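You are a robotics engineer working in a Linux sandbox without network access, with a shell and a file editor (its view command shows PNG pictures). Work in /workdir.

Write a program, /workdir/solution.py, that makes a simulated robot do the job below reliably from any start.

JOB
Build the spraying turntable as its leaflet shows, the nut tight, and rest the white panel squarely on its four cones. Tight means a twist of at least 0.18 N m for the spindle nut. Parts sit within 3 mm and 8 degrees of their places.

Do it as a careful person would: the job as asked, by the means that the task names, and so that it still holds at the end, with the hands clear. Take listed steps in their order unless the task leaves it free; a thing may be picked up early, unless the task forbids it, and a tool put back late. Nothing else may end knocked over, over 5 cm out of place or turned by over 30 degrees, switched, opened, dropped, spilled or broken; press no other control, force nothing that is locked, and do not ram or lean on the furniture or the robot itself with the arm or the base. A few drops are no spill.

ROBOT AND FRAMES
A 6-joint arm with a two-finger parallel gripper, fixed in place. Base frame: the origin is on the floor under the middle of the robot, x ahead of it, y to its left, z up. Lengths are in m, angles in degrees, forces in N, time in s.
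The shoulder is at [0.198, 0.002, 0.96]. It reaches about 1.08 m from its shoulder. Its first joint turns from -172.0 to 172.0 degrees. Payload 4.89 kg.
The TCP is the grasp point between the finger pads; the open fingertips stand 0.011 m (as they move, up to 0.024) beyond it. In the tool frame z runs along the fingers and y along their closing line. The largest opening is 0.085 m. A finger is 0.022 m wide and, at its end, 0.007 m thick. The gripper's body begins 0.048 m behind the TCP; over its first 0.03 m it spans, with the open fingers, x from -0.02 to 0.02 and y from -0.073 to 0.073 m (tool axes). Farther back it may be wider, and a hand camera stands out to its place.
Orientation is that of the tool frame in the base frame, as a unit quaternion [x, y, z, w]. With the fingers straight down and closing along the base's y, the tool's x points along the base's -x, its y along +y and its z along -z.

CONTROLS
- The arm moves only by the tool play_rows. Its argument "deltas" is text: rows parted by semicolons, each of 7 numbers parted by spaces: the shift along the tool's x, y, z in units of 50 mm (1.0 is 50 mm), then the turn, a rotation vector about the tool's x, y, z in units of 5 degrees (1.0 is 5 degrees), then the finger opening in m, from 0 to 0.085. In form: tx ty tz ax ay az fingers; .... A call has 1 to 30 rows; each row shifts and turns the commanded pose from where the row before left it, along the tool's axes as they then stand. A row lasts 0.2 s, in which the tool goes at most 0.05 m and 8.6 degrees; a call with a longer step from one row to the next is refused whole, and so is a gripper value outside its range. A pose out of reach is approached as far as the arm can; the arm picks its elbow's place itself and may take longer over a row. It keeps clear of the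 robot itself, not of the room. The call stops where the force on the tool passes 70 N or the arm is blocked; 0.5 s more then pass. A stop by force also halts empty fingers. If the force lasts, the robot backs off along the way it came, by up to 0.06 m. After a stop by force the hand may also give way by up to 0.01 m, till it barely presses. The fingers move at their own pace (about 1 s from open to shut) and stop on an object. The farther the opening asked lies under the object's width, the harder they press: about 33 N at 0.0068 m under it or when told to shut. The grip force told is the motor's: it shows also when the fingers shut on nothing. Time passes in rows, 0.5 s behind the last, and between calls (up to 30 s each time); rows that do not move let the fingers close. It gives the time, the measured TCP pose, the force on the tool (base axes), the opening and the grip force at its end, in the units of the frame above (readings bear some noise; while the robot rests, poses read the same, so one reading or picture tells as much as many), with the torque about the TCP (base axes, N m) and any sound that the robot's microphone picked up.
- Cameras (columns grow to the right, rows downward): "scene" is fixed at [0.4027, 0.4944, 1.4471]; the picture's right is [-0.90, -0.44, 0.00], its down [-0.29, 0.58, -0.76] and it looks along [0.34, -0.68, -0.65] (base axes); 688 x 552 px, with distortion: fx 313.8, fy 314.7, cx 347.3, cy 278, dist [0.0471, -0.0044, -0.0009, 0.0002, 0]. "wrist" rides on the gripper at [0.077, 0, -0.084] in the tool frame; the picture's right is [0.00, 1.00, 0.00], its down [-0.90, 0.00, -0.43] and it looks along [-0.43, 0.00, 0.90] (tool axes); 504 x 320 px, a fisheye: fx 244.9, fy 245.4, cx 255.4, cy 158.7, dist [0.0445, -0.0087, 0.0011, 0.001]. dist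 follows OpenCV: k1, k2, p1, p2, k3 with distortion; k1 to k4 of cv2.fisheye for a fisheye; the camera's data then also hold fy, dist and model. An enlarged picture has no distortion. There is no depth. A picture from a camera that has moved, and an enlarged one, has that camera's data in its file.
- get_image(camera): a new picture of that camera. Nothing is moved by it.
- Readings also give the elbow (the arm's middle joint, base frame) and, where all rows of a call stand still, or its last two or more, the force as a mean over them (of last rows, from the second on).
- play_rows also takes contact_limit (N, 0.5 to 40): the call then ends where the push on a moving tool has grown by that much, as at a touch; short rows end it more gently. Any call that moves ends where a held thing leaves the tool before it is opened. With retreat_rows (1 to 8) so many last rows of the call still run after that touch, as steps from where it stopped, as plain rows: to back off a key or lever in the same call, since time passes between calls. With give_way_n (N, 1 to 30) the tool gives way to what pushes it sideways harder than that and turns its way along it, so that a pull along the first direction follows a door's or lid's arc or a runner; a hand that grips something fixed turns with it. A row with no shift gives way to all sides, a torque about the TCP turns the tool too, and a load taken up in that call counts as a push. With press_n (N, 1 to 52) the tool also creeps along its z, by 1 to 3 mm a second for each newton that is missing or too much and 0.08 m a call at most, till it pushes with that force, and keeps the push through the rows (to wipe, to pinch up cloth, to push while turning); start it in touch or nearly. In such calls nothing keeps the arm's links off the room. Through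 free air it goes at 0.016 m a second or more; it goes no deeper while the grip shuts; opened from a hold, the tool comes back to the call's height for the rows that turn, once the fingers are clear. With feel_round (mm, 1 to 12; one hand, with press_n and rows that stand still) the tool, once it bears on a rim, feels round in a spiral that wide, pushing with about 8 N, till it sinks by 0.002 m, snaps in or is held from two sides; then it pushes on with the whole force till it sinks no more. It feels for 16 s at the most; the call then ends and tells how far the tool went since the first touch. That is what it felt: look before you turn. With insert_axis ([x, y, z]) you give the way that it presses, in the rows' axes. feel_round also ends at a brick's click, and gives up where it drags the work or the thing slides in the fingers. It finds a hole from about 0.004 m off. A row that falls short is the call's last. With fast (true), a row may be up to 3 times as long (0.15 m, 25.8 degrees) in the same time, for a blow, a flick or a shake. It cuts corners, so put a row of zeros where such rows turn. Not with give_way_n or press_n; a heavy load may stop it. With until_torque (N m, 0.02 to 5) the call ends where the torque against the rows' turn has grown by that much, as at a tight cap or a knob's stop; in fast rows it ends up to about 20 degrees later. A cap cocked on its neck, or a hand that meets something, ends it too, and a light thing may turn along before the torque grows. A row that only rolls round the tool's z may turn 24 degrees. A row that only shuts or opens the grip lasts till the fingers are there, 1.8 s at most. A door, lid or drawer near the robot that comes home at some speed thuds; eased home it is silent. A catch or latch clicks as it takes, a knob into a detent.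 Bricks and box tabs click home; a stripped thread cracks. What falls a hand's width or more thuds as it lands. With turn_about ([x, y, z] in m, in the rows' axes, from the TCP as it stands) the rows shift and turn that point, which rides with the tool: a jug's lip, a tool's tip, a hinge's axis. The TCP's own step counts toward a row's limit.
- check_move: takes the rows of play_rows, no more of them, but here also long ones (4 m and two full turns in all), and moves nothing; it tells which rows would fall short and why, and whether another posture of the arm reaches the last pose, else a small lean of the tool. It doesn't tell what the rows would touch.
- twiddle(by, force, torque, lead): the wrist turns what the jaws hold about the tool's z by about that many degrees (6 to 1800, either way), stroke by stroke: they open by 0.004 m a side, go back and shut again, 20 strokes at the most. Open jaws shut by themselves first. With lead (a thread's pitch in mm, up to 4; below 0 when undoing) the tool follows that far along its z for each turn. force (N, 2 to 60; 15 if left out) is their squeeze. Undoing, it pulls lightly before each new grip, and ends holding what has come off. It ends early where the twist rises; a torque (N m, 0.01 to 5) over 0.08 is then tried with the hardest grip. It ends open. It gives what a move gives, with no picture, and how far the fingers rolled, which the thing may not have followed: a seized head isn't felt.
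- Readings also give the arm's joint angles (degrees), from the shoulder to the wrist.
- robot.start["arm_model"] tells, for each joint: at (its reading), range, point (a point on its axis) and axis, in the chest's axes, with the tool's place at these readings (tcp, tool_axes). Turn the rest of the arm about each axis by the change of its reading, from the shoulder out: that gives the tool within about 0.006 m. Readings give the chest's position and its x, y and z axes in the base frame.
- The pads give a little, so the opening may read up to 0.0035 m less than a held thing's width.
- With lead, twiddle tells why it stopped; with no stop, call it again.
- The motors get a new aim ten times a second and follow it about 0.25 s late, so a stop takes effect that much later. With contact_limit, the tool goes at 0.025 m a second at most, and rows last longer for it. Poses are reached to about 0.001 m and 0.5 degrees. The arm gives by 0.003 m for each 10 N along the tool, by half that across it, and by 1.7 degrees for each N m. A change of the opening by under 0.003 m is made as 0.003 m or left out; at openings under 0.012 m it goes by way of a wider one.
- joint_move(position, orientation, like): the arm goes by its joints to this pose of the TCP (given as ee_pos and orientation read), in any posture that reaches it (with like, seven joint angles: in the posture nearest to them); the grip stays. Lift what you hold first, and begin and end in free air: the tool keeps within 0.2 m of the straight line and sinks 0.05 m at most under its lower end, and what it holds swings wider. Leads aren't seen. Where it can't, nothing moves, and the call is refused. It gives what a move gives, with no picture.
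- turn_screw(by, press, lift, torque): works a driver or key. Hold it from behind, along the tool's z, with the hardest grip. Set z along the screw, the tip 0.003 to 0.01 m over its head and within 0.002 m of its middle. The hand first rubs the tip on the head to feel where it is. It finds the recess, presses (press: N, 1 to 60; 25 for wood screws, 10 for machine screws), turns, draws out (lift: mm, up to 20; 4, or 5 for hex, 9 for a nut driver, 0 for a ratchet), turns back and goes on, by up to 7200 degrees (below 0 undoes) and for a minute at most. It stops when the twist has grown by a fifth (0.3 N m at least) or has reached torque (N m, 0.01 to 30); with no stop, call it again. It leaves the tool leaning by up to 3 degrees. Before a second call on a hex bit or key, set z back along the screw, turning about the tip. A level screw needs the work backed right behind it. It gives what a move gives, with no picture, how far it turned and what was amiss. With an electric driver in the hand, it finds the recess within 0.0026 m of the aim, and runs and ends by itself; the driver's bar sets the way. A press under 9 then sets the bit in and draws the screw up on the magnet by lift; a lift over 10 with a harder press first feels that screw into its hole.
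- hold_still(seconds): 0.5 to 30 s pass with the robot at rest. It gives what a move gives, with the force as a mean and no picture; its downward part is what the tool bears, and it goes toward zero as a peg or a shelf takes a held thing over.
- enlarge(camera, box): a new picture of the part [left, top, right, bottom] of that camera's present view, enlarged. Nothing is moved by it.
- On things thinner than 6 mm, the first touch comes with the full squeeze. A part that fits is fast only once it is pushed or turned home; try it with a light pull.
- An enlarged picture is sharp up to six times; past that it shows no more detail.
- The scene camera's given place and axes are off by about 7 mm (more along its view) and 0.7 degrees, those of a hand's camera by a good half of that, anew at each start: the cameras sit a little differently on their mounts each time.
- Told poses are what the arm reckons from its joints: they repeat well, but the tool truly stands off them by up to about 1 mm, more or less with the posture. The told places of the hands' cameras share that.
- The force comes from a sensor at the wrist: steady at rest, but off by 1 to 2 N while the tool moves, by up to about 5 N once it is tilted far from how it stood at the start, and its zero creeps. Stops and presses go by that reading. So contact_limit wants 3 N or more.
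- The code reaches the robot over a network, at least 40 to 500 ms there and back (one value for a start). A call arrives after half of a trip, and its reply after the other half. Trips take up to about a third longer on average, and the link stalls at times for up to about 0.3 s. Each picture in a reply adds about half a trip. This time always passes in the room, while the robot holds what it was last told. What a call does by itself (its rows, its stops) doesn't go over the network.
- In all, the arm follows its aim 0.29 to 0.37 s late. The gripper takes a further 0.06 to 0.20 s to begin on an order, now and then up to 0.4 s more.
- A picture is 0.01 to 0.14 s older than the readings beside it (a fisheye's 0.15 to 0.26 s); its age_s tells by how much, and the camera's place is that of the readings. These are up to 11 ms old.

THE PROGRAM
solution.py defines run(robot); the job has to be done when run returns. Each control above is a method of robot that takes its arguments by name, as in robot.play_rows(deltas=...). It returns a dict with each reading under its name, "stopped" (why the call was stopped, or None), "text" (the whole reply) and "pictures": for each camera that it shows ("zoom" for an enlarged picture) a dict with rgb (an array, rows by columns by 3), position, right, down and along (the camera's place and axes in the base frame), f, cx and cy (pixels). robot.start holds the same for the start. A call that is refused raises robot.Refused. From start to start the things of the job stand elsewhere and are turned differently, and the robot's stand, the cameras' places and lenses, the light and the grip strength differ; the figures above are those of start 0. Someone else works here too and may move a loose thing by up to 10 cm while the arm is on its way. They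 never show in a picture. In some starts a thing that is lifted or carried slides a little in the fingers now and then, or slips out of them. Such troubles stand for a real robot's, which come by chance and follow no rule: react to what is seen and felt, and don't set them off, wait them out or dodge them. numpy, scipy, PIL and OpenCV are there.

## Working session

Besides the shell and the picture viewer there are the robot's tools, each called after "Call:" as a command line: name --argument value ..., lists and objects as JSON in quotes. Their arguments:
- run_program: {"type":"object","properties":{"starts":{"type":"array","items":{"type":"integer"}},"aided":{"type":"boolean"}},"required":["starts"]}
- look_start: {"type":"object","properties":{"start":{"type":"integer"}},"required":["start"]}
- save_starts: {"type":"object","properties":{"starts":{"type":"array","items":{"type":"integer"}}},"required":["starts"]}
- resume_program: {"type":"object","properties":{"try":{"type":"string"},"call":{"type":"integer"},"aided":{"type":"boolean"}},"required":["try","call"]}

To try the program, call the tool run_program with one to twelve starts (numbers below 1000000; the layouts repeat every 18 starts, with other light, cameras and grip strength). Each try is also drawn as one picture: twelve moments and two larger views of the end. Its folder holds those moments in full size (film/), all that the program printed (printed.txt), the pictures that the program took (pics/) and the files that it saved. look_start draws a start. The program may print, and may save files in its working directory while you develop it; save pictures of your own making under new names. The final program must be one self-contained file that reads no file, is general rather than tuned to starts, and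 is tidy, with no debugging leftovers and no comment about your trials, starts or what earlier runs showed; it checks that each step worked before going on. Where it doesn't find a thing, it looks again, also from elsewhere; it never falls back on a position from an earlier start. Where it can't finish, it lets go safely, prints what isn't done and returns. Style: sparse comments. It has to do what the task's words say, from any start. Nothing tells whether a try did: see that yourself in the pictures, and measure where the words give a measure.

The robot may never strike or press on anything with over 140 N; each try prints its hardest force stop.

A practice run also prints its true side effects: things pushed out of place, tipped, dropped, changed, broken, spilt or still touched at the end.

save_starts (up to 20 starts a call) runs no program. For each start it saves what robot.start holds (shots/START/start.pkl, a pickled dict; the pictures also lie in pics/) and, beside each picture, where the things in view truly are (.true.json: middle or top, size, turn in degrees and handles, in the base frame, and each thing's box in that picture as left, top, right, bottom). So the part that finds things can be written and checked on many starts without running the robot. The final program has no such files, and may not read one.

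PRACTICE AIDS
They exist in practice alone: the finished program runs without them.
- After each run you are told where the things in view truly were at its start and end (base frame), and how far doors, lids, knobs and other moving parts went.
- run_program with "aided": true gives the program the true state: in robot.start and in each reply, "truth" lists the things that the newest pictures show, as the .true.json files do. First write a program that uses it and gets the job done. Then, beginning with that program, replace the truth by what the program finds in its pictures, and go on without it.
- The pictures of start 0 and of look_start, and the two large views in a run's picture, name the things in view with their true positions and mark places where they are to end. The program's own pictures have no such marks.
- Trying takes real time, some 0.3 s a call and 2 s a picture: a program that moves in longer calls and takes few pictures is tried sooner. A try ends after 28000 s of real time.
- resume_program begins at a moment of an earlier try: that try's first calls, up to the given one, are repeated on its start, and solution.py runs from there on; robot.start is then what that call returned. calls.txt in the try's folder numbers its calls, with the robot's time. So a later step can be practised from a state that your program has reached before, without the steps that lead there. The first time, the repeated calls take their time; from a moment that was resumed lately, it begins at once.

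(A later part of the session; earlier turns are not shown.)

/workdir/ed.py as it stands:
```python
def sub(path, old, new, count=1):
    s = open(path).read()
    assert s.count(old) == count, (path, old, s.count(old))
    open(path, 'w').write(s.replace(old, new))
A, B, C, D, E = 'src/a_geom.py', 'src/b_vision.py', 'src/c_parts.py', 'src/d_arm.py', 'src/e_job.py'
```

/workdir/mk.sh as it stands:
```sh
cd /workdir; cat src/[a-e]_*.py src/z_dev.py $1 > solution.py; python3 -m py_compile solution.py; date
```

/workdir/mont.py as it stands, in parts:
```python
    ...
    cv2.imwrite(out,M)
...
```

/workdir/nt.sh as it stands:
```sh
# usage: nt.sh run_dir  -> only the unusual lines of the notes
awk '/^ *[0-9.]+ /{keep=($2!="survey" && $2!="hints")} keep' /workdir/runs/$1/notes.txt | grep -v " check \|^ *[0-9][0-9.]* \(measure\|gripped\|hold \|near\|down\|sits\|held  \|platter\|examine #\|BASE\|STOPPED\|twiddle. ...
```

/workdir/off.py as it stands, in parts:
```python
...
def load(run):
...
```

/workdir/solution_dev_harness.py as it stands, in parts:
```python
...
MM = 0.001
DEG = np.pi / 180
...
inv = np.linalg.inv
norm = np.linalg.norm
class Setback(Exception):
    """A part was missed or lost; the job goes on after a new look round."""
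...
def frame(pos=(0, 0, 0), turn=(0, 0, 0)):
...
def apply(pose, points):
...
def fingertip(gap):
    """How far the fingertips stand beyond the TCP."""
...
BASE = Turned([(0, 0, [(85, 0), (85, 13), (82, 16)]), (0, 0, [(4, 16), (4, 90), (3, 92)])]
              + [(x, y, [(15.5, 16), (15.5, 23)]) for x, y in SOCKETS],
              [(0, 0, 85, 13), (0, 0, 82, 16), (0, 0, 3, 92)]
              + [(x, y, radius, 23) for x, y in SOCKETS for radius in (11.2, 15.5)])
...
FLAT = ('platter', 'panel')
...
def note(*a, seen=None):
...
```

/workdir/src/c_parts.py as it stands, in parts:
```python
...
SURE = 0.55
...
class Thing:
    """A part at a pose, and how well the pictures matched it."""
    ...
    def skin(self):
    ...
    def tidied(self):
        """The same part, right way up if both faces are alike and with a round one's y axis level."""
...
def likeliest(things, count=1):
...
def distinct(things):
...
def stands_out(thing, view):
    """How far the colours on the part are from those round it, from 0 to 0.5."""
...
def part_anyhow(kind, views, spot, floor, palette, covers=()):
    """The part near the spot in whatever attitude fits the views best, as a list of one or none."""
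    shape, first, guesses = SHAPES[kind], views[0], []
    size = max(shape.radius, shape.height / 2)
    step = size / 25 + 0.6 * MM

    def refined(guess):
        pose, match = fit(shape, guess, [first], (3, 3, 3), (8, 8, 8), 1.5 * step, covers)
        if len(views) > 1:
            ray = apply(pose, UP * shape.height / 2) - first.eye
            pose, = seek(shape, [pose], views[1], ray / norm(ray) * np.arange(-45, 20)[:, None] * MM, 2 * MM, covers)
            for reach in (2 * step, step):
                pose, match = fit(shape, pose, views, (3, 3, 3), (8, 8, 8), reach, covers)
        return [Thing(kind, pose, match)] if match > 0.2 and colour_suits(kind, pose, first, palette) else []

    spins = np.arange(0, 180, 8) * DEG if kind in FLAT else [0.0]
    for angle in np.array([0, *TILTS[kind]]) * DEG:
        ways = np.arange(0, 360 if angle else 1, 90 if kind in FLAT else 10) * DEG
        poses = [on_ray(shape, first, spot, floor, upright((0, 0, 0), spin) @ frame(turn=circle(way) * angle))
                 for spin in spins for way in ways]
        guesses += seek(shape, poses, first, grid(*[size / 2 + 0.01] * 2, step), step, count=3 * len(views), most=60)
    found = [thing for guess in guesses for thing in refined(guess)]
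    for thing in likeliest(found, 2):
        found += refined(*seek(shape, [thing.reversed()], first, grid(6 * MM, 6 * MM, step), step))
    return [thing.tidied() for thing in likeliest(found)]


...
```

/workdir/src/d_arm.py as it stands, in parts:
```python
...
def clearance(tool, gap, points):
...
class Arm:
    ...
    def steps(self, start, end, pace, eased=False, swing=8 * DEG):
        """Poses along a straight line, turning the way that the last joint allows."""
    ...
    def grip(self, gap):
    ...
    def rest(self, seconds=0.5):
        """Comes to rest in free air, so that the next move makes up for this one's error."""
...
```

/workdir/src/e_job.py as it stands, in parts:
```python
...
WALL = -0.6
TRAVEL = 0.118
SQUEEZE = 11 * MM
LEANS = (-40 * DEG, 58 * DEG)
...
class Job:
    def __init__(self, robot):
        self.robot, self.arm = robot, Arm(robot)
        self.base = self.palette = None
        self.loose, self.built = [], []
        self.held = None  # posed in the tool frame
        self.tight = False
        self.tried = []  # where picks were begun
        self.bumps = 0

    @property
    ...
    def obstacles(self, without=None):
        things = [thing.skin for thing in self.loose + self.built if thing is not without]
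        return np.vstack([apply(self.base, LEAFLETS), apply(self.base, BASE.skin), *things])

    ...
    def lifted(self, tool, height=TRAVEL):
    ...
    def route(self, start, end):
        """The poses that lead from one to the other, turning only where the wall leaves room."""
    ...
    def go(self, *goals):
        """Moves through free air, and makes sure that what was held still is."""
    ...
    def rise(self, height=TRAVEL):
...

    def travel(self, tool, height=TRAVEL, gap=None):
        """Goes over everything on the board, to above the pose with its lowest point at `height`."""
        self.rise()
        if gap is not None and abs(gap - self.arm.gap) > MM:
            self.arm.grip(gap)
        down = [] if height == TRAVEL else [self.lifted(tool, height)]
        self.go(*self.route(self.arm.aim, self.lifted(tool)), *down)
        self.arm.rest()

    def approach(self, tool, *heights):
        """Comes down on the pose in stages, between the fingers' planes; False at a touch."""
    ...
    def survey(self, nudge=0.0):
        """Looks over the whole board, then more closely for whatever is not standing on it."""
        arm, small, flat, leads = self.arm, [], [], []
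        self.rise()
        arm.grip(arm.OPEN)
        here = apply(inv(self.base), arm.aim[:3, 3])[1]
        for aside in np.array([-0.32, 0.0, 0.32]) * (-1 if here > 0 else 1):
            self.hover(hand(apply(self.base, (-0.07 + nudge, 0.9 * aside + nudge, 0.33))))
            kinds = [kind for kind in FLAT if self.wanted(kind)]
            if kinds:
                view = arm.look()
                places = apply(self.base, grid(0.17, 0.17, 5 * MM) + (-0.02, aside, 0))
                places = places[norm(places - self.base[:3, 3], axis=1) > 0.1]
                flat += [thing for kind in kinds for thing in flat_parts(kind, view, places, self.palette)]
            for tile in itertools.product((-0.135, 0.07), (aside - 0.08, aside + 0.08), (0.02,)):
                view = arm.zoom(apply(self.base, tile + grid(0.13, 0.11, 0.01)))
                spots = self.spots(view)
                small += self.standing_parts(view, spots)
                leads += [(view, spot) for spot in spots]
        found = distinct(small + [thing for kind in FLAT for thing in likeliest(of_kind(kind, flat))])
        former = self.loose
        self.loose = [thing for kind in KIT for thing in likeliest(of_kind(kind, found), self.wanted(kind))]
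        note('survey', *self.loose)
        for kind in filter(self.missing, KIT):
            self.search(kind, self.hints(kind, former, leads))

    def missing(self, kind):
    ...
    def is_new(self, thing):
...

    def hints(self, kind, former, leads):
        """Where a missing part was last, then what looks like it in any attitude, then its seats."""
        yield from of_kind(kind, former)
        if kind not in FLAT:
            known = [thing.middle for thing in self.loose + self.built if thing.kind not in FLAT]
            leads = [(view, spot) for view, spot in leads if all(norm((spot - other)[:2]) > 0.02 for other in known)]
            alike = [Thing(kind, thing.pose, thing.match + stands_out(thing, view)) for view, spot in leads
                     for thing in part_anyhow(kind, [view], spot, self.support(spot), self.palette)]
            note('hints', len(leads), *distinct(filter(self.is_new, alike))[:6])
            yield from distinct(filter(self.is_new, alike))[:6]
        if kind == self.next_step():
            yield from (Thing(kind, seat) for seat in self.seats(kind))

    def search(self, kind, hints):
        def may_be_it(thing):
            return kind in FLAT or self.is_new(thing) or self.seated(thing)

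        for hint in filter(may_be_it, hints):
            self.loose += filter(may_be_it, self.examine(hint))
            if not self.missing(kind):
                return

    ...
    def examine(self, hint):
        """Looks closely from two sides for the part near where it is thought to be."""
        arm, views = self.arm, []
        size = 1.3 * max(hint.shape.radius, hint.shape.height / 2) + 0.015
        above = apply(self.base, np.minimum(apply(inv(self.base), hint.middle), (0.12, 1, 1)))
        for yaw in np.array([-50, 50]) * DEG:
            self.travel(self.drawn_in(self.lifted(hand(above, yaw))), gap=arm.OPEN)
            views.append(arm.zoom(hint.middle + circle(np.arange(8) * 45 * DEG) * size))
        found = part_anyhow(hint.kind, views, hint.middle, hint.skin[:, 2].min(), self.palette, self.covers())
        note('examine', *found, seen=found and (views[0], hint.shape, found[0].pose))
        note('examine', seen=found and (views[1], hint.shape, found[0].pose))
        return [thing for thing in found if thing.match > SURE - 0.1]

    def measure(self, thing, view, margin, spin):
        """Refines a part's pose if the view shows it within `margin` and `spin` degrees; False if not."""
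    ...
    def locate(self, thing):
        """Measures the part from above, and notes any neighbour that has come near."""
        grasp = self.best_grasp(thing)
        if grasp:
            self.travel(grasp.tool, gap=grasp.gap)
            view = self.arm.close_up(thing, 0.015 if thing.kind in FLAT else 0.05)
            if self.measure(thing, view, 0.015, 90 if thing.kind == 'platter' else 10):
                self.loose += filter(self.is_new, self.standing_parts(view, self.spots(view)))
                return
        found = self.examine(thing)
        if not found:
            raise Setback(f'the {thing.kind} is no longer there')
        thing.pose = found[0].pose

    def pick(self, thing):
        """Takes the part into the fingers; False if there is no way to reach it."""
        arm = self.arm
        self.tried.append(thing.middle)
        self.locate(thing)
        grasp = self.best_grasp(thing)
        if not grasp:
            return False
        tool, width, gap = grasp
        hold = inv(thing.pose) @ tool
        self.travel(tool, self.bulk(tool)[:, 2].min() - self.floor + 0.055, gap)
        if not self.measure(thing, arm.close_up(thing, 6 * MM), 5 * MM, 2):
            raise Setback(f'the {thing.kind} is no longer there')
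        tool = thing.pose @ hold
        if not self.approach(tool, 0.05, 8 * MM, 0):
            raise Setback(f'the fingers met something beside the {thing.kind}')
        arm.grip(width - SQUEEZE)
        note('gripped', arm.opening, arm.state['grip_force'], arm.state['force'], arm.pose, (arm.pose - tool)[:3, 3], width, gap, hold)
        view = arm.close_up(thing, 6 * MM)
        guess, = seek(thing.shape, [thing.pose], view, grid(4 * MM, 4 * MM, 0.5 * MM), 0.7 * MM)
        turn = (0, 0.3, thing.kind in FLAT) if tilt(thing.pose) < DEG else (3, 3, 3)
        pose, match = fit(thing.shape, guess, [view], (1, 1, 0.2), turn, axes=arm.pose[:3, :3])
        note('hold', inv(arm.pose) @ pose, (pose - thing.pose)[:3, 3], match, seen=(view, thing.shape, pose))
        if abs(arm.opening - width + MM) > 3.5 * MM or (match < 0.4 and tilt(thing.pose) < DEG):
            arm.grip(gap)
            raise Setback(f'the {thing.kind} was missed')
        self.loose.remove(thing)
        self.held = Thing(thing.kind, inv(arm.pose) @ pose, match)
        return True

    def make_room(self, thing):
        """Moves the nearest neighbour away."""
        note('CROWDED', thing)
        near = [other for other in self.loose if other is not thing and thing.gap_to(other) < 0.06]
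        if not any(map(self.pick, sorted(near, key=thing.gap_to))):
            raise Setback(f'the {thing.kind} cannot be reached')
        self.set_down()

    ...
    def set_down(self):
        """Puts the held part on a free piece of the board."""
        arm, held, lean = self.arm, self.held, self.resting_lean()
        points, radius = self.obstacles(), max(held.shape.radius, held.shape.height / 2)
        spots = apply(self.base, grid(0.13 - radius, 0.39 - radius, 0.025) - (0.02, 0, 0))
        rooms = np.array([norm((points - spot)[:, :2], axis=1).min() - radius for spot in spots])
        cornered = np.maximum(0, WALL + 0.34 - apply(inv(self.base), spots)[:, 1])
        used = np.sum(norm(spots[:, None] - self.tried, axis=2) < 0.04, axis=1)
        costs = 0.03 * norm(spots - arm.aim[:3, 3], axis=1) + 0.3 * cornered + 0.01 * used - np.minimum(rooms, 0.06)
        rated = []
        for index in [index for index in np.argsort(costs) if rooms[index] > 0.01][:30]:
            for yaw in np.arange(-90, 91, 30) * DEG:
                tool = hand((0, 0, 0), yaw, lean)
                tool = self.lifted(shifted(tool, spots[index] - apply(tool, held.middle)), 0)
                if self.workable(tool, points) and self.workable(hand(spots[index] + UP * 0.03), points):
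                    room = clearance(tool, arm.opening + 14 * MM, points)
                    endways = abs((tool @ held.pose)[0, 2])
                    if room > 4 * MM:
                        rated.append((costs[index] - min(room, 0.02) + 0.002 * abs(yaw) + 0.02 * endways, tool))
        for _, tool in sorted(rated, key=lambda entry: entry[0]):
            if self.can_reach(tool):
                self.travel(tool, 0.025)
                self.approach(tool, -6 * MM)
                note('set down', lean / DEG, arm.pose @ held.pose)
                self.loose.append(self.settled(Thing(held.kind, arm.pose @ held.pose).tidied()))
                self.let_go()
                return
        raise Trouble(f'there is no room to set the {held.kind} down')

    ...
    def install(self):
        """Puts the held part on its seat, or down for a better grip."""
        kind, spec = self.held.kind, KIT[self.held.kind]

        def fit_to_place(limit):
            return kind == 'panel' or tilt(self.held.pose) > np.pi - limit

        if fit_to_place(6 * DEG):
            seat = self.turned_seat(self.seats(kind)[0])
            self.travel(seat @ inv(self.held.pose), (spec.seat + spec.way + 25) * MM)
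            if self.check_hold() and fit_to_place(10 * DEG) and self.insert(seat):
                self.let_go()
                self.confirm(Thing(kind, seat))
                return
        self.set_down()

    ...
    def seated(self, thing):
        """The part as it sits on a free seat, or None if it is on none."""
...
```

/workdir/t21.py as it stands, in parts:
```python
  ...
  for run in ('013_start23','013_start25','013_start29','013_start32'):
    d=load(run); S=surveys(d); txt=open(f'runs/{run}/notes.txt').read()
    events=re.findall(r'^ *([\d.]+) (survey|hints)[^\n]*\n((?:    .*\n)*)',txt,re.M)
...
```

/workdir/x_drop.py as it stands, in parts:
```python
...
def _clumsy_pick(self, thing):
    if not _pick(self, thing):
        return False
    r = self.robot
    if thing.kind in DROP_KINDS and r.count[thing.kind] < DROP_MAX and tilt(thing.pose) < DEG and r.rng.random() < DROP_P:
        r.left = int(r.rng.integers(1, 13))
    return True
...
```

Call:
run_program --starts '[22,23,25,32]'

```text
start 22: the program ran to its end; ended at 919 s after 550 calls; force stops 0; side effects: none; picture: runs/017_start22/film.png
truly, at the start (base frame, m): ball caster middle [0.641, -0.365, 0.761], turned 123.0 degrees; ball caster middle [0.718, -0.335, 0.761], turned -59.0 degrees; ball caster middle [0.599, -0.234, 0.761], turned 58.0 degrees; ball caster middle [0.628, 0.018, 0.761], turned 45.0 degrees; ball caster middle [0.597, -0.191, 0.761], turned -113.0 degrees; nylon bush middle [0.54, 0.044, 0.775], turned 58.0 degrees; platter middle [0.696, 0.201, 0.761], turned -107.0 degrees; retaining collar middle [0.542, -0.027, 0.753], turned 175.0 degrees; painting cone middle [0.587, -0.084, 0.774], turned -10.0 degrees; painting cone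 middle [0.715, -0.453, 0.774], turned -3.0 degrees; painting cone middle [0.699, -0.214, 0.774], turned 63.0 degrees; painting cone middle [0.717, -0.262, 0.774], turned -52.0 degrees; primed panel middle [0.807, -0.327, 0.756], turned -87.0 degrees; spindle nut middle [0.543, -0.104, 0.756], turned 97.0 degrees
truly, at the end (base frame, m): ball caster middle [0.731, -0.04, 0.777], turned 143.0 degrees; ball caster middle [0.664, -0.062, 0.777], turned -179.0 degrees; ball caster middle [0.731, -0.154, 0.777], turned 38.0 degrees; ball caster middle [0.664, -0.133, 0.777], turned 46.0 degrees; ball caster middle [0.772, -0.097, 0.777], turned -73.0 degrees; nylon bush middle [0.54, 0.044, 0.775], turned 58.0 degrees; platter middle [0.696, 0.201, 0.761], turned -107.0 degrees; retaining collar middle [0.542, -0.027, 0.753], turned 175.0 degrees; painting cone middle [0.587, -0.084, 0.774], turned -10.0 degrees; painting cone middle [0.715, -0.453, 0.774], turned -3.0 degrees; painting cone middle [0.699, -0.214, 0.774], turned 63.0 degrees; painting cone middle [0.717, -0.262, 0.774], turned -52.0 degrees; primed panel middle [0.807, -0.327, 0.756], turned -87.0 degrees; spindle nut middle [0.543, -0.104, 0.756], turned 97.0 degrees; turntable base middle [0.712, -0.097, 0.795], turned -90.0 degrees; turntable parts board middle [0.702, -0.097, 0.744], turned -90.0 degrees
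Looking again: the caster slipped out.
Looking again: the caster slipped out.
Looking again: the caster slipped out.
Looking again: the caster slipped out.
Looking again: the caster slipped out.
Looking again: the caster slipped out.
Not done: 1 x bush, 1 x platter, 1 x collar, 1 x nut, 4 x cone, 1 x panel, tightening the nut.
cpu 417 built 5

start 23: the program ran to its end; ended at 1189 s after 651 calls; force stops 0; side effects: none; picture: runs/017_start23/film.png
truly, at the start (base frame, m): ball caster middle [0.603, -0.052, 0.761], turned 140.0 degrees; ball caster middle [0.604, -0.37, 0.761], turned -17.0 degrees; ball caster middle [0.65, -0.019, 0.761], turned -55.0 degrees; ball caster middle [0.717, -0.345, 0.761], turned 31.0 degrees; ball caster middle [0.647, -0.115, 0.761], turned -31.0 degrees; nylon bush middle [0.615, 0.314, 0.775], turned 171.0 degrees; platter middle [0.792, 0.203, 0.761], turned -90.0 degrees; retaining collar middle [0.62, 0.183, 0.753], turned 68.0 degrees; painting cone middle [0.68, -0.251, 0.774], turned -82.0 degrees; painting cone middle [0.668, -0.168, 0.774], turned -98.0 degrees; painting cone middle [0.687, -0.298, 0.774], turned -177.0 degrees; painting cone middle [0.783, -0.349, 0.774], turned -80.0 degrees; primed panel middle [0.857, -0.277, 0.756], turned -87.0 degrees; spindle nut middle [0.668, 0.074, 0.756], turned -122.0 degrees
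truly, at the end (base frame, m): ball caster middle [0.714, -0.011, 0.777], turned 20.0 degrees; ball caster middle [0.714, -0.082, 0.777], turned -17.0 degrees; ball caster middle [0.822, -0.046, 0.777], turned -84.0 degrees; ball caster middle [0.781, 0.011, 0.777], turned 62.0 degrees; ball caster middle [0.78, -0.103, 0.777], turned 149.0 degrees; nylon bush middle [0.615, 0.314, 0.775], turned 171.0 degrees; platter middle [0.792, 0.203, 0.761], turned -90.0 degrees; retaining collar middle [0.62, 0.183, 0.753], turned 68.0 degrees; painting cone middle [0.68, -0.251, 0.774], turned -82.0 degrees; painting cone middle [0.668, -0.168, 0.774], turned -98.0 degrees; painting cone middle [0.687, -0.298, 0.774], turned -177.0 degrees; painting cone middle [0.783, -0.349, 0.774], turned -80.0 degrees; primed panel middle [0.857, -0.277, 0.756], turned -87.0 degrees; spindle nut middle [0.668, 0.074, 0.756], turned -122.0 degrees; turntable base middle [0.762, -0.047, 0.795], turned -90.0 degrees; turntable parts board middle [0.752, -0.047, 0.744], turned -90.0 degrees
Looking again: the caster slipped out.
Looking again: the caster slipped out.
Looking again: the caster slipped out.
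Looking again: the caster slipped out.
Looking again: the caster slipped out.
Looking again: the caster was missed.
Not done: 1 x bush, 1 x platter, 1 x collar, 1 x nut, 4 x cone, 1 x panel, tightening the nut.
cpu 462 built 5

start 25: the program ran to its end; ended at 2680 s after 1132 calls; force stops 0; side effects: tt ball0 on the floor; picture: runs/017_start25/film.png
truly, at the start (base frame, m): ball caster middle [0.558, -0.35, 0.761], turned 41.0 degrees; ball caster middle [0.636, -0.268, 0.761], turned -137.0 degrees; ball caster middle [0.549, -0.455, 0.761], turned -148.0 degrees; ball caster middle [0.647, -0.507, 0.761], turned 153.0 degrees; ball caster middle [0.62, -0.436, 0.761], turned -157.0 degrees; nylon bush middle [0.705, -0.018, 0.775], turned -135.0 degrees; platter middle [0.773, 0.182, 0.761], turned -83.0 degrees; retaining collar middle [0.6, -0.127, 0.753], turned 177.0 degrees; painting cone middle [0.759, -0.494, 0.774], turned 124.0 degrees; painting cone middle [0.6, -0.505, 0.774], turned -70.0 degrees; painting cone middle [0.585, -0.241, 0.774], turned 42.0 degrees; painting cone middle [0.652, -0.345, 0.774], turned 98.0 degrees; primed panel middle [0.807, -0.377, 0.756], turned -87.0 degrees; spindle nut middle [0.55, 0.178, 0.756], turned 50.0 degrees
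truly, at the end (base frame, m): ball caster middle [0.29, -0.309, 0.011], turned -4.0 degrees; ball caster middle [0.772, -0.147, 0.777], turned -138.0 degrees; ball caster middle [0.663, -0.182, 0.777], turned -136.0 degrees; ball caster middle [0.731, -0.203, 0.777], turned -89.0 degrees; ball caster middle [0.731, -0.09, 0.777], turned -116.0 degrees; nylon bush middle [0.705, -0.018, 0.775], turned -135.0 degrees; platter middle [0.773, 0.182, 0.761], turned -83.0 degrees; retaining collar middle [0.6, -0.127, 0.753], turned 177.0 degrees; painting cone middle [0.759, -0.494, 0.774], turned 124.0 degrees; painting cone middle [0.6, -0.505, 0.774], turned -70.0 degrees; painting cone middle [0.511, -0.235, 0.751], turned 88.0 degrees; painting cone middle [0.652, -0.345, 0.774], turned 98.0 degrees; primed panel middle [0.807, -0.377, 0.756], turned -87.0 degrees; spindle nut middle [0.55, 0.178, 0.756], turned 50.0 degrees; turntable base middle [0.712, -0.147, 0.795], turned -90.0 degrees; turntable parts board middle [0.702, -0.147, 0.744], turned -90.0 degrees
Looking again: the caster slipped out.
Looking again: the caster slipped out.
Looking again: the caster slipped out.
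Looking again: the caster slipped out.
Looking again: the caster slipped out.
Looking again: the caster slipped out.
Looking again: the caster was missed.
Stopped: the caster was not found.
Not done: 1 x caster, 1 x bush, 1 x platter, 1 x collar, 1 x nut, 4 x cone, 1 x panel, tightening the nut.
cpu 1379 built 4

start 32: the program ran to its end; ended at 4745 s after 1830 calls; force stops 0; side effects: tt ball4 on the floor; picture: runs/017_start32/film.png
truly, at the start (base frame, m): ball caster middle [0.529, -0.47, 0.761], turned 62.0 degrees; ball caster middle [0.656, -0.502, 0.761], turned 33.0 degrees; ball caster middle [0.5, -0.321, 0.761], turned -148.0 degrees; ball caster middle [0.481, -0.173, 0.761], turned -61.0 degrees; ball caster middle [0.446, -0.351, 0.761], turned 121.0 degrees; nylon bush middle [0.653, 0.037, 0.775], turned -82.0 degrees; platter middle [0.663, 0.192, 0.761], turned 165.0 degrees; retaining collar middle [0.468, -0.121, 0.753], turned 37.0 degrees; painting cone middle [0.578, -0.289, 0.774], turned 28.0 degrees; painting cone middle [0.46, -0.237, 0.774], turned 154.0 degrees; painting cone middle [0.592, -0.338, 0.774], turned -19.0 degrees; painting cone middle [0.53, -0.411, 0.774], turned 84.0 degrees; primed panel middle [0.672, -0.336, 0.756], turned 71.0 degrees; spindle nut middle [0.517, 0.194, 0.756], turned 3.0 degrees; turntable base middle [0.612, -0.147, 0.795], turned -90.0 degrees; turntable parts board middle [0.602, -0.147, 0.744], turned -90.0 degrees
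truly, at the end (base frame, m): ball caster middle [0.63, -0.09, 0.777], turned 19.0 degrees; ball caster middle [0.631, -0.203, 0.777], turned 9.0 degrees; ball caster middle [0.498, -0.323, 0.761], turned -148.0 degrees; ball caster middle [0.518, -0.312, 0.76], turned -155.0 degrees; nylon bush middle [0.653, 0.037, 0.775], turned -82.0 degrees; platter middle [0.663, 0.192, 0.761], turned 165.0 degrees; retaining collar middle [0.468, -0.121, 0.753], turned 37.0 degrees; painting cone middle [0.578, -0.289, 0.774], turned 28.0 degrees; painting cone middle [0.46, -0.237, 0.774], turned 154.0 degrees; painting cone middle [0.592, -0.338, 0.774], turned -19.0 degrees; painting cone middle [0.53, -0.411, 0.774], turned 84.0 degrees; primed panel middle [0.672, -0.336, 0.756], turned 71.0 degrees; spindle nut middle [0.517, 0.194, 0.756], turned 3.0 degrees
Looking again: the caster slipped out.
Looking again: the fingers met something beside the caster.
Looking again: the caster slipped out.
Looking again: the caster slipped out.
Looking again: the caster slipped out.
Looking again: the caster slipped out.
Looking again: the fingers met something beside the caster.
Looking again: the fingers met something beside the caster.
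Looking again: the caster is no longer there.
Looking again: the caster is no longer there.
Looking again: the caster is no longer there.
Looking again: the fingers met something beside the caster.
Looking again: the fingers met something beside the caster.
Looking again: the caster is no longer there.
Looking again: the caster is no longer there.
Looking again: the fingers met something beside the caster.
Looking again: the caster is no longer there.
Looking again: the fingers met something beside the caster.
Looking again: the fingers met something beside the caster.
Looking again: the caster is no longer there.
Looking again: the fingers met something beside the caster.
Looking again: the caster is no longer there.
Looking again: the caster is no longer there.
Stopped: the caster failed again and again.
Not done: 2 x caster, 1 x bush, 1 x platter, 1 x collar, 1 x nut, 4 x cone, 1 x panel, tightening the nut.
cpu 2602 built 3
```

```bash
cd /workdir; sh nt.sh 017_start25 130 | grep -v "examine $" | head -70; echo -----; sh nt.sh 017_start32 130 | grep -v "examine $" | head -90
```

```text
 124.1 DROP caster 8 11 
 130.1 LOST ['heard: thud'] [732.0 -204.4 828.8 | -31.3 -177.0 0.5] 
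 130.1 SETBACK the caster slipped out 
    caster [782.6 172.7 779.6 | -82.3 37.8 108.3] 0.25 #9 v55
    caster [482.5 -521.6 789.1 | 139.5 0.0 -113.7] 0.40 #11 v57
    caster [877.4 -269.8 753.8 | 71.0 72.1 -67.0] 0.30 #13 v59
    cone [536.7 -235.4 751.5 | -125.9 2.5 126.4] 0.82 #15 v71
 465.6 DROP caster 0 12 
 471.8 LOST [] [731.5 -204.1 829.7 | -23.7 -178.2 -0.2] 
 471.8 SETBACK the caster slipped out 
    caster [784.0 174.9 778.4 | -85.8 29.6 118.6] 0.27 #20 v99
    caster [473.1 -555.3 791.1 | -80.7 88.9 53.8] 0.34 #22 v101
    caster [463.2 -360.7 751.1 | 0.1 84.5 -0.1] 0.26 #24 v103
    cone [537.0 -235.4 750.4 | -125.8 2.5 126.5] 0.70 #26 v113
 763.0 DROP caster 0 14 
 769.6 LOST [] [730.4 -202.8 830.7 | -31.3 -177.0 0.2] 
 769.6 SETBACK the caster slipped out 
    caster [767.6 188.1 776.4 | 12.2 172.8 -0.7] 0.27 #31 v141
    caster [483.0 -520.2 788.3 | -138.0 0.9 114.8] 0.44 #33 v143
    caster [485.1 -382.0 771.0 | 144.0 2.3 -106.2] 0.26 #35 v145
    cone [536.7 -235.5 750.8 | -125.9 2.5 126.4] 0.76 #37 v155
1048.3 DROP caster 0 14 
1054.9 LOST [] [731.0 -203.8 829.8 | -30.6 -177.3 0.4] 
1054.9 SETBACK the caster slipped out 
    caster [482.5 -519.3 788.0 | -139.6 0.0 113.6] 0.43 #42 v183
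    caster [784.3 175.2 777.1 | -83.5 27.7 121.4] 0.25 #44 v185
    caster [628.1 -661.6 750.2 | -63.8 71.3 65.1] 0.48 #46 v187
    cone [536.8 -235.3 750.5 | -126.0 2.5 126.3] 0.77 #48 v197
1358.7 touch  [577.3 -31.6 774.2 | 63.5 -110.1 34.1] 
1358.7 set down 56.4 [567.5 -46.8 748.7 | 0.1 -0.4 -120.2] 
1382.8 DROP caster 1 4 
1387.6 LOST [] [568.3 -46.4 899.5 | 0.0 179.9 0.0] 
1387.6 SETBACK the caster slipped out 
    caster [766.7 182.1 755.2 | 0.1 35.5 -0.3] 0.28 #56 v226
    caster [472.0 -554.9 794.3 | -80.8 90.3 52.6] 0.33 #58 v228
    cone [536.7 -235.5 751.0 | -126.0 2.4 126.3] 0.73 #60 v240
1689.4 LOST [] [696.9 -197.4 898.6 | 20.7 -178.7 -0.0] 
1689.4 SETBACK the caster slipped out 
    caster [774.3 182.4 772.5 | 178.1 17.1 -11.4] 0.41 #70 v273
    caster [467.8 -530.9 759.7 | -0.2 78.3 0.2] 0.36 #72 v275
    caster [467.6 42.3 789.5 | 81.1 90.4 -52.5] 0.31 #74 v277
    cone [536.9 -235.3 750.8 | -125.9 2.5 126.4] 0.74 #76 v285
1990.8 SETBACK the caster was missed 
    caster [558.8 -445.4 745.4 | 137.7 0.0 -115.9] 0.22 #86 v310
    caster [786.1 181.3 770.9 | -79.1 13.8 141.6] 0.26 #88 v314
    caster [482.7 -516.8 785.6 | -138.4 0.2 115.0] 0.45 #90 v318
    caster [486.6 -360.0 765.0 | -137.8 1.3 114.8] 0.29 #92 v320
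    caster [877.6 -275.1 753.2 | 70.0 69.5 -69.3] 0.32 #94 v322
    cone [536.8 -235.5 751.1 | -125.9 2.5 126.4] 0.80 #96 v328
    caster [773.9 182.1 773.8 | -178.7 11.7 11.9] 0.39 #103 v350
    caster [722.6 -134.6 846.1 | 87.0 12.1 -141.5] 0.22 #105 v356
    caster [861.6 250.3 763.1 | 149.1 0.1 -100.8] 0.25 #107 v358
    caster [537.4 266.7 745.6 | 0.0 82.8 -0.0] 0.27 #109 v360
    cone [536.7 -235.4 751.1 | -125.8 2.5 126.5] 0.80 #111 v364
    caster [774.3 182.5 772.4 | 179.4 4.6 -10.9] 0.40 #113 v381
    caster [900.4 -20.5 742.3 | 10.8 29.1 -39.8] 0.31 #115 v383
    caster [697.8 -14.9 761.2 | -6.0 98.0 5.2] 0.25 #117 v389
    caster [457.9 163.5 782.4 | -0.0 84.7 0.0] 0.31 #119 v391
    cone [759.9 -493.6 749.2 | 0.0 0.0 0.0] 0.64 #121 v395
    cone [536.8 -235.4 751.3 | -126.0 2.4 126.3] 0.80 #123 v397
2675.5 Traceback (most recent call last):
  File "solution.py", line 1463, in run
    job.build()
    ~~~~~~~~~^^
  File "solution.py", line 1434, in build
    self.fit_one(step)
    ~~~~~~~~~~~~^^^^^^
  File "solution.py", line 1405, in fit_one
    raise Trouble(f'the {kind} was not found')
<run_path>.Trouble: the caster was not found
-----
  92.3 DROP caster 5 10 
  98.4 LOST [] [672.4 -145.7 829.1 | 8.1 179.6 -0.2] 
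  98.4 SETBACK the caster slipped out 
    caster [371.1 -167.6 781.0 | 81.3 89.9 -52.9] 0.40 #4 v44
    caster [664.0 194.0 772.8 | -178.4 14.9 11.2] 0.42 #6 v52
    caster [360.6 -510.6 802.2 | 34.8 137.1 -12.4] 0.47 #8 v54
 305.4 touch  [498.4 -322.1 792.9 | -0.0 -180.0 -0.5] 
 305.4 SETBACK the fingers met something beside the caster 
    caster [336.2 -517.7 822.1 | -31.8 91.9 28.7] 0.44 #12 v73
    caster [795.0 -332.3 758.4 | -130.6 10.8 114.2] 0.26 #14 v75
    caster [376.3 -511.3 771.8 | 80.9 7.6 -149.9] 0.45 #16 v83
 499.2 DROP caster 3 4 
 505.2 LOST [] [446.4 -348.7 899.1 | -0.4 179.8 -0.2] 
 505.2 SETBACK the caster slipped out 
    caster [362.3 -506.0 788.8 | 71.9 128.7 -23.0] 0.40 #21 v103
    caster [417.4 -371.7 745.9 | -6.1 80.3 7.2] 0.24 #23 v105
    caster [360.9 7.1 780.1 | -0.0 76.7 0.0] 0.44 #25 v113
    caster [367.5 -538.2 792.8 | -69.0 69.9 68.6] 0.43 #27 v117
 821.1 DROP caster 1 4 
 826.5 LOST [] [529.5 -469.1 899.3 | 68.2 -166.1 0.2] 
 826.5 SETBACK the caster slipped out 
    caster [368.5 -196.4 789.2 | -53.7 50.2 82.2] 0.44 #32 v153
    caster [361.2 -513.1 803.0 | 35.2 135.1 -13.2] 0.45 #34 v155
1099.5 DROP caster 4 15 
1106.4 LOST [] [672.2 -145.8 828.8 | -0.5 -180.0 0.2] 
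1106.4 SETBACK the caster slipped out 
    caster [671.3 184.4 771.0 | -58.3 26.5 120.3] 0.29 #39 v197
    caster [371.2 -543.0 795.3 | -134.6 76.3 46.3] 0.43 #41 v199
    caster [662.5 -385.7 763.1 | 0.0 0.0 0.0] 0.78 #43 v211
1424.1 DROP caster 8 12 
1430.6 LOST [] [672.5 -146.3 829.0 | -0.0 -179.5 -0.5] 
1430.6 SETBACK the caster slipped out 
    caster [672.8 -144.9 764.1 | 0.0 0.0 0.0] 0.79 #47 v230
    caster [360.5 -175.5 782.6 | 0.3 76.7 -0.3] 0.41 #49 v234
    caster [358.8 -551.9 787.5 | 1.7 92.4 -1.6] 0.43 #51 v240
    caster [663.9 193.9 772.8 | -177.5 21.9 10.5] 0.41 #53 v242
    caster [672.8 -144.9 764.0 | 0.0 0.0 0.0] 0.87 #55 v252
1750.5 touch  [497.8 -322.5 792.8 | -0.5 -179.5 -0.0] 
1750.5 SETBACK the fingers met something beside the caster 
    caster [654.5 31.9 774.6 | 33.1 120.7 -17.5] 0.21 #64 v276
    caster [674.8 187.9 778.2 | -89.6 24.8 124.0] 0.31 #66 v284
    caster [370.0 -507.5 787.4 | 70.8 71.8 -67.3] 0.44 #68 v286
2034.1 touch  [498.4 -322.1 792.9 | -0.5 179.9 0.4] 
2034.1 SETBACK the fingers met something beside the caster 
    caster [663.5 194.3 773.6 | 174.3 37.8 -10.0] 0.40 #77 v320
    caster [368.7 -525.3 753.9 | 4.3 70.4 -6.1] 0.45 #79 v322
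    caster [378.3 -516.0 802.9 | 144.7 0.1 -107.0] 0.44 #82 v325
2190.4 SETBACK the caster is no longer there 
    caster [367.6 -534.3 753.9 | -24.3 45.5 52.5] 0.44 #84 v342
    caster [798.9 -343.6 755.4 | -154.2 11.4 84.0] 0.29 #86 v344
    caster [392.1 -541.7 760.4 | -141.5 5.9 106.3] 0.46 #88 v346
    caster [363.1 -536.2 799.0 | -37.1 46.8 70.4] 0.44 #91 v349
2330.7 SETBACK the caster is no longer there 
    caster [384.8 -536.2 763.6 | -144.0 2.4 106.0] 0.43 #93 v366
    caster [370.5 -529.8 784.8 | -93.3 103.2 41.2] 0.46 #95 v372
    caster [364.4 -496.5 789.0 | 78.7 90.0 -52.5] 0.44 #98 v375
2487.9 SETBACK the caster is no longer there 
    caster [347.0 -538.5 791.1 | -46.8 113.2 26.7] 0.39 #100 v392
    caster [370.4 -503.0 784.3 | 87.4 111.9 -34.7] 0.45 #102 v394
    caster [663.8 193.9 772.8 | -178.8 12.1 10.3] 0.40 #104 v400
    caster [378.1 -177.3 800.0 | 142.3 3.5 -107.3] 0.45 #106 v402
    caster [792.7 62.5 750.0 | 74.6 84.9 -56.2] 0.26 #108 v404
2739.9 touch  [497.9 -321.3 792.5 | -0.5 179.7 0.2] 
2739.9 SETBACK the fingers met something beside the caster 
    caster [361.2 -544.7 779.5 | -29.0 87.8 28.4] 0.43 #112 v429
    caster [674.6 187.3 777.5 | -87.9 26.2 122.7] 0.28 #114 v433
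    caster [368.2 -193.1 782.4 | -35.6 35.1 85.7] 0.41 #116 v435
    caster [769.2 47.9 744.5 | -0.0 65.5 0.0] 0.30 #118 v437
2966.0 touch  [498.4 -321.5 791.9 | 0.0 179.9 0.5] 
2966.0 SETBACK the fingers met something beside the caster 
    caster [369.4 -174.8 787.1 | 85.8 120.5 -28.1] 0.42 #122 v464
    caster [370.6 -502.8 783.2 | 86.9 120.4 -28.1] 0.46 #124 v466
    caster [363.6 -496.5 812.6 | 79.1 126.0 -24.7] 0.41 #127 v469
3119.6 SETBACK the caster is no longer there 
    caster [376.0 -503.4 808.1 | -145.0 0.3 106.4] 0.47 #129 v486
    caster [341.1 -492.9 822.6 | -11.7 34.8 35.8] 0.46 #132 v489
3213.2 SETBACK the caster is no longer there 
    caster [316.5 -492.7 865.1 | -29.9 85.3 30.4] 0.43 #135 v507
    caster [358.2 -510.4 799.0 | 40.1 110.8 -24.9] 0.44 #137 v511
    caster [369.9 13.9 784.2 | 84.0 123.2 -26.3] 0.40 #139 v515
    caster [369.4 -176.1 802.4 | 167.3 28.5 -43.4] 0.42 #141 v517
    caster [663.4 193.7 773.9 | 178.1 17.6 -11.0] 0.33 #143 v519
3457.7 touch  [498.8 -321.4 792.3 | 0.2 -179.9 -0.5] 
3457.7 SETBACK the fingers met something beside the caster 
    caster [378.7 -4.7 811.7 | 141.8 7.0 -105.1] 0.42 #147 v544
    caster [367.8 -540.8 756.1 | 3.5 74.9 -4.5] 0.45 #149 v548
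    caster [364.2 -536.8 798.1 | -40.3 46.1 75.1] 0.45 #152 v551
3616.1 SETBACK the caster is no longer there 
    caster [360.8 -537.3 808.3 | -57.5 89.5 46.5] 0.43 #154 v568
    caster [674.5 196.3 768.1 | -71.4 4.3 158.3] 0.26 #156 v570
```

```bash
cd /workdir && cat > t22.py <<'E'
from off import *
import re
rows=[]
for run in sys.argv[1:]:
    d=load(run); txt=open(f'runs/{run}/notes.txt').read()
    for kind,p,m,v in re.findall(r'examine \n    (\w+) \[(.*?)\] ([\d.]+) #\d+ v(\d+)',txt):
        x=np.array(list(map(float,p.replace('|','').split()))); th=Thing(kind,frame(x[:3]*MM,x[3:]*DEG),float(m))
        if th.match<0.4: continue
        so=[stands_out(th,d['view'](int(v)+k)) for k in (0,1)]
        loc=apply(inv(d['base']),th.middle)*1000
        rows.append((kind,th.match,min(so),max(so),(th.skin[:,2].min()-d['base'][2,3])*1000,loc[0],loc[1],run[-2:]))
rows.sort(key=lambda r:(r[0],r[1]))
seen=set()
for r in rows:
    key=(r[0],round(r[5]/15),round(r[6]/15),r[7])
    if key in seen or r[1]>0.66 and r[2]>0.3: continue
    seen.add(key); print('%s %.2f so %.2f %.2f low %.0f at %.0f %.0f %s'%r)
E
python3 t22.py 013_start2{0,2,3,5,9} 013_start32 017_start2{2,3,5} 017_start32 | awk '$2>=0.45' 
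```

```text
caster 0.45 so 0.05 0.18 low -9 at -266 -381 23
caster 0.46 so 0.08 0.26 low 68 at -267 -343 32
caster 0.48 so 0.09 0.13 low -10 at -84 -503 25
caster 0.49 so 0.47 0.48 low 16 at 58 -1 23
caster 0.50 so 0.46 0.49 low -1 at -56 -271 25
caster 0.50 so 0.46 0.49 low -1 at -66 174 32
caster 0.50 so 0.07 0.23 low 16 at -241 -392 23
caster 0.52 so 0.46 0.49 low -1 at -87 -274 25
caster 0.52 so 0.45 0.49 low -0 at -139 294 29
caster 0.52 so 0.06 0.19 low 5 at -253 -384 23
caster 0.54 so 0.48 0.49 low -0 at -123 -96 23
caster 0.54 so 0.46 0.48 low -1 at -93 -173 22
caster 0.56 so 0.49 0.50 low 16 at 33 31 23
caster 0.56 so 0.47 0.49 low -0 at -145 -50 23
caster 0.56 so 0.46 0.47 low 0 at -67 -117 23
caster 0.57 so 0.48 0.50 low -0 at -123 -172 29
caster 0.58 so 0.45 0.49 low -1 at -103 -158 20
caster 0.58 so 0.46 0.48 low -1 at -45 -250 22
caster 0.60 so 0.45 0.49 low -0 at -75 -302 25
caster 0.60 so 0.49 0.49 low 15 at 17 56 29
caster 0.62 so 0.44 0.46 low -0 at -69 -99 20
caster 0.62 so 0.43 0.47 low -1 at -94 -129 22
caster 0.62 so 0.48 0.50 low 16 at 17 -58 23
caster 0.62 so 0.45 0.48 low -1 at -90 -325 25
caster 0.63 so 0.47 0.48 low 1 at -116 -267 32
caster 0.64 so 0.43 0.45 low -1 at 28 -188 22
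caster 0.65 so 0.50 0.50 low 15 at 60 -0 22
caster 0.65 so 0.24 0.29 low 0 at 81 -118 29
caster 0.66 so 0.43 0.49 low -0 at -65 -85 20
caster 0.66 so 0.49 0.50 low 19 at 18 -59 32
caster 0.78 so 0.22 0.29 low 14 at 49 -241 32
cone 0.57 so 0.50 0.50 low -9 at -206 -84 32
cone 0.64 so 0.50 0.50 low 0 at 70 -335 29
cone 0.64 so 0.50 0.50 low 0 at 47 -347 25
```

```bash
cd /workdir && python3 - <<'E'
from ed import *
sub(C, '''    """The part near the spot in whatever attitude fits the views best, as a list of one or none."""''',
       '''    """Parts of that kind near the spot in whatever attitude fits the views, the likeliest first."""''')
sub(C, '''    return [thing.tidied() for thing in likeliest(found)]
''', '''    return [thing.tidied() for thing in distinct(found)]
''')
sub(E, '''TRAVEL = 0.118
''', '''LOW, TRAVEL = 0.072, 0.118  # heights that clear the loose parts, and the turntable too
''')
sub(E, '''        self.tried = []  # where picks were begun
''', '''        self.tried = []  # where picks were begun
        self.felt = []  # where the fingers met something unseen
''')
sub(E, '''apply(self.base, BASE.skin), *things])''', '''apply(self.base, BASE.skin), *things, *self.felt])''')
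sub(E, '''    def travel(self, tool, height=TRAVEL, gap=None):
        """Goes over everything on the board, to above the pose with its lowest point at `height`."""
        self.rise()
        if gap is not None and abs(gap - self.arm.gap) > MM:
            self.arm.grip(gap)
        down = [] if height == TRAVEL else [self.lifted(tool, height)]
        self.go(*self.route(self.arm.aim, self.lifted(tool)), *down)
        self.arm.rest()
''', '''    def travel(self, tool, height=TRAVEL, gap=None, level=TRAVEL):
        """Crosses the board to above the pose; `level` and `height` are its lowest point's, on the way and there."""
        self.rise(level)
        if gap is not None and abs(gap - self.arm.gap) > MM:
            self.arm.grip(gap)
        down = [] if height == level else [self.lifted(tool, height)]
        self.go(*self.route(self.arm.aim, self.lifted(tool, level)), *down)
        self.arm.rest()

    def carry(self, tool, height):
        """Keeps the held part low where nothing tall is in the way, so that it cannot fall far."""
        arm, held, points = self.arm, self.held, self.obstacles()
        tall = points[points[:, 2] > self.floor + LOW - 0.015]
        size = norm(held.skin - held.middle, axis=1).max()
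        room = min(min(clearance(pose, arm.opening, tall), norm(tall - apply(pose, held.middle), axis=1).min() - size)
                   for pose in arm.steps(self.lifted(arm.aim, LOW), self.lifted(tool, LOW), 0.01))
        self.travel(tool, height, level=LOW if room > 0.015 and height <= LOW else TRAVEL)
''')
sub(E, '''                self.travel(tool, 0.025)
''', '''                self.carry(tool, 0.025)
''')
sub(E, '''            self.travel(seat @ inv(self.held.pose), (spec.seat + spec.way + 25) * MM)
''', '''            self.carry(seat @ inv(self.held.pose), (spec.seat + spec.way + 25) * MM)
''')
sub(E, '''            self.search(kind, self.hints(kind, former, leads))
''', '''            self.search(kind, self.hints(kind, former, leads, 8 if nudge else 1 + self.missing(kind)))
''')
sub(E, '''    def hints(self, kind, former, leads):''', '''    def hints(self, kind, former, leads, count):''')
sub(E, '''            known = [thing.middle for thing in self.loose + self.built if thing.kind not in FLAT]
            leads = [(view, spot) for view, spot in leads if all(norm((spot - other)[:2]) > 0.02 for other in known)]
''', '''            known = [thing.middle for thing in self.loose + self.built if thing.kind not in FLAT]
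            leads = [(view, spot) for view, spot in leads if all(norm((spot - other)[:2]) > 0.01 for other in known)]
''')
sub(E, '''            yield from distinct(filter(self.is_new, alike))[:6]
''', '''            yield from distinct(filter(self.is_new, alike))[:count]
''')
sub(E, '''            self.loose += filter(may_be_it, self.examine(hint))
''', '''            self.loose += likeliest(filter(may_be_it, self.examine(hint)), self.missing(kind))
''')
sub(E, '''        return [thing for thing in found if thing.match > SURE - 0.1]
''', '''        return [thing for thing in found
                if thing.match > max(0.42, 0.68 - min(stands_out(thing, view) for view in views))]
''')
sub(E, '''        found = self.examine(thing)
        if not found:
            raise Setback(f'the {thing.kind} is no longer there')
        thing.pose = found[0].pose
''', '''        found = self.examine(thing)
        if not found:
            raise Setback(f'the {thing.kind} is no longer there')
        thing.pose = min(found, key=lambda other: norm(other.middle - thing.middle)).pose
''')
sub(E, '''        if not self.approach(tool, 0.05, 8 * MM, 0):
''', '''        if not self.approach(tool, 0.05, 8 * MM, 0):
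            self.felt += [apply(arm.pose, (0, side * (gap / 2 + 4 * MM), fingertip(gap))) for side in (-1, 1)]
''')
sub(E, '''        self.held = Thing(thing.kind, inv(arm.pose) @ pose, match)
''', '''        self.held, self.felt = Thing(thing.kind, inv(arm.pose) @ pose, match), []
''')
sub(E, '''        note('CROWDED', thing)
''', '''        note('CROWDED', thing)
        self.felt = []
''')
sub(E, '''        found = self.examine(thing)
        self.loose += found or [thing]
''', '''        found = likeliest(filter(self.may_be_loose, self.examine(thing)))
        self.loose += found or [thing]
''')
sub(E, '''    def search(self, kind, hints):
        def may_be_it(thing):
            return kind in FLAT or self.is_new(thing) or self.seated(thing)

        for hint in filter(may_be_it, hints):
            self.loose += likeliest(filter(may_be_it, self.examine(hint)), self.missing(kind))
''', '''    def may_be_loose(self, thing):
        return thing.kind in FLAT or self.is_new(thing) or self.seated(thing)

    def search(self, kind, hints):
        for hint in filter(self.may_be_loose, hints):
            self.loose += likeliest(filter(self.may_be_loose, self.examine(hint)), self.missing(kind))
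''')
sub('x_drop.tpl', "r.left = int(r.rng.integers(1, 13))", "r.left = int(r.rng.integers(1, 9))")
E
sed "s/__ARGS__/('bush','platter','collar','nut','cone','panel'), 0.6, 1, None/" x_drop.tpl > x_drop.py && sh mk.sh x_drop.py
```

```text
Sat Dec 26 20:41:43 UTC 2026
```

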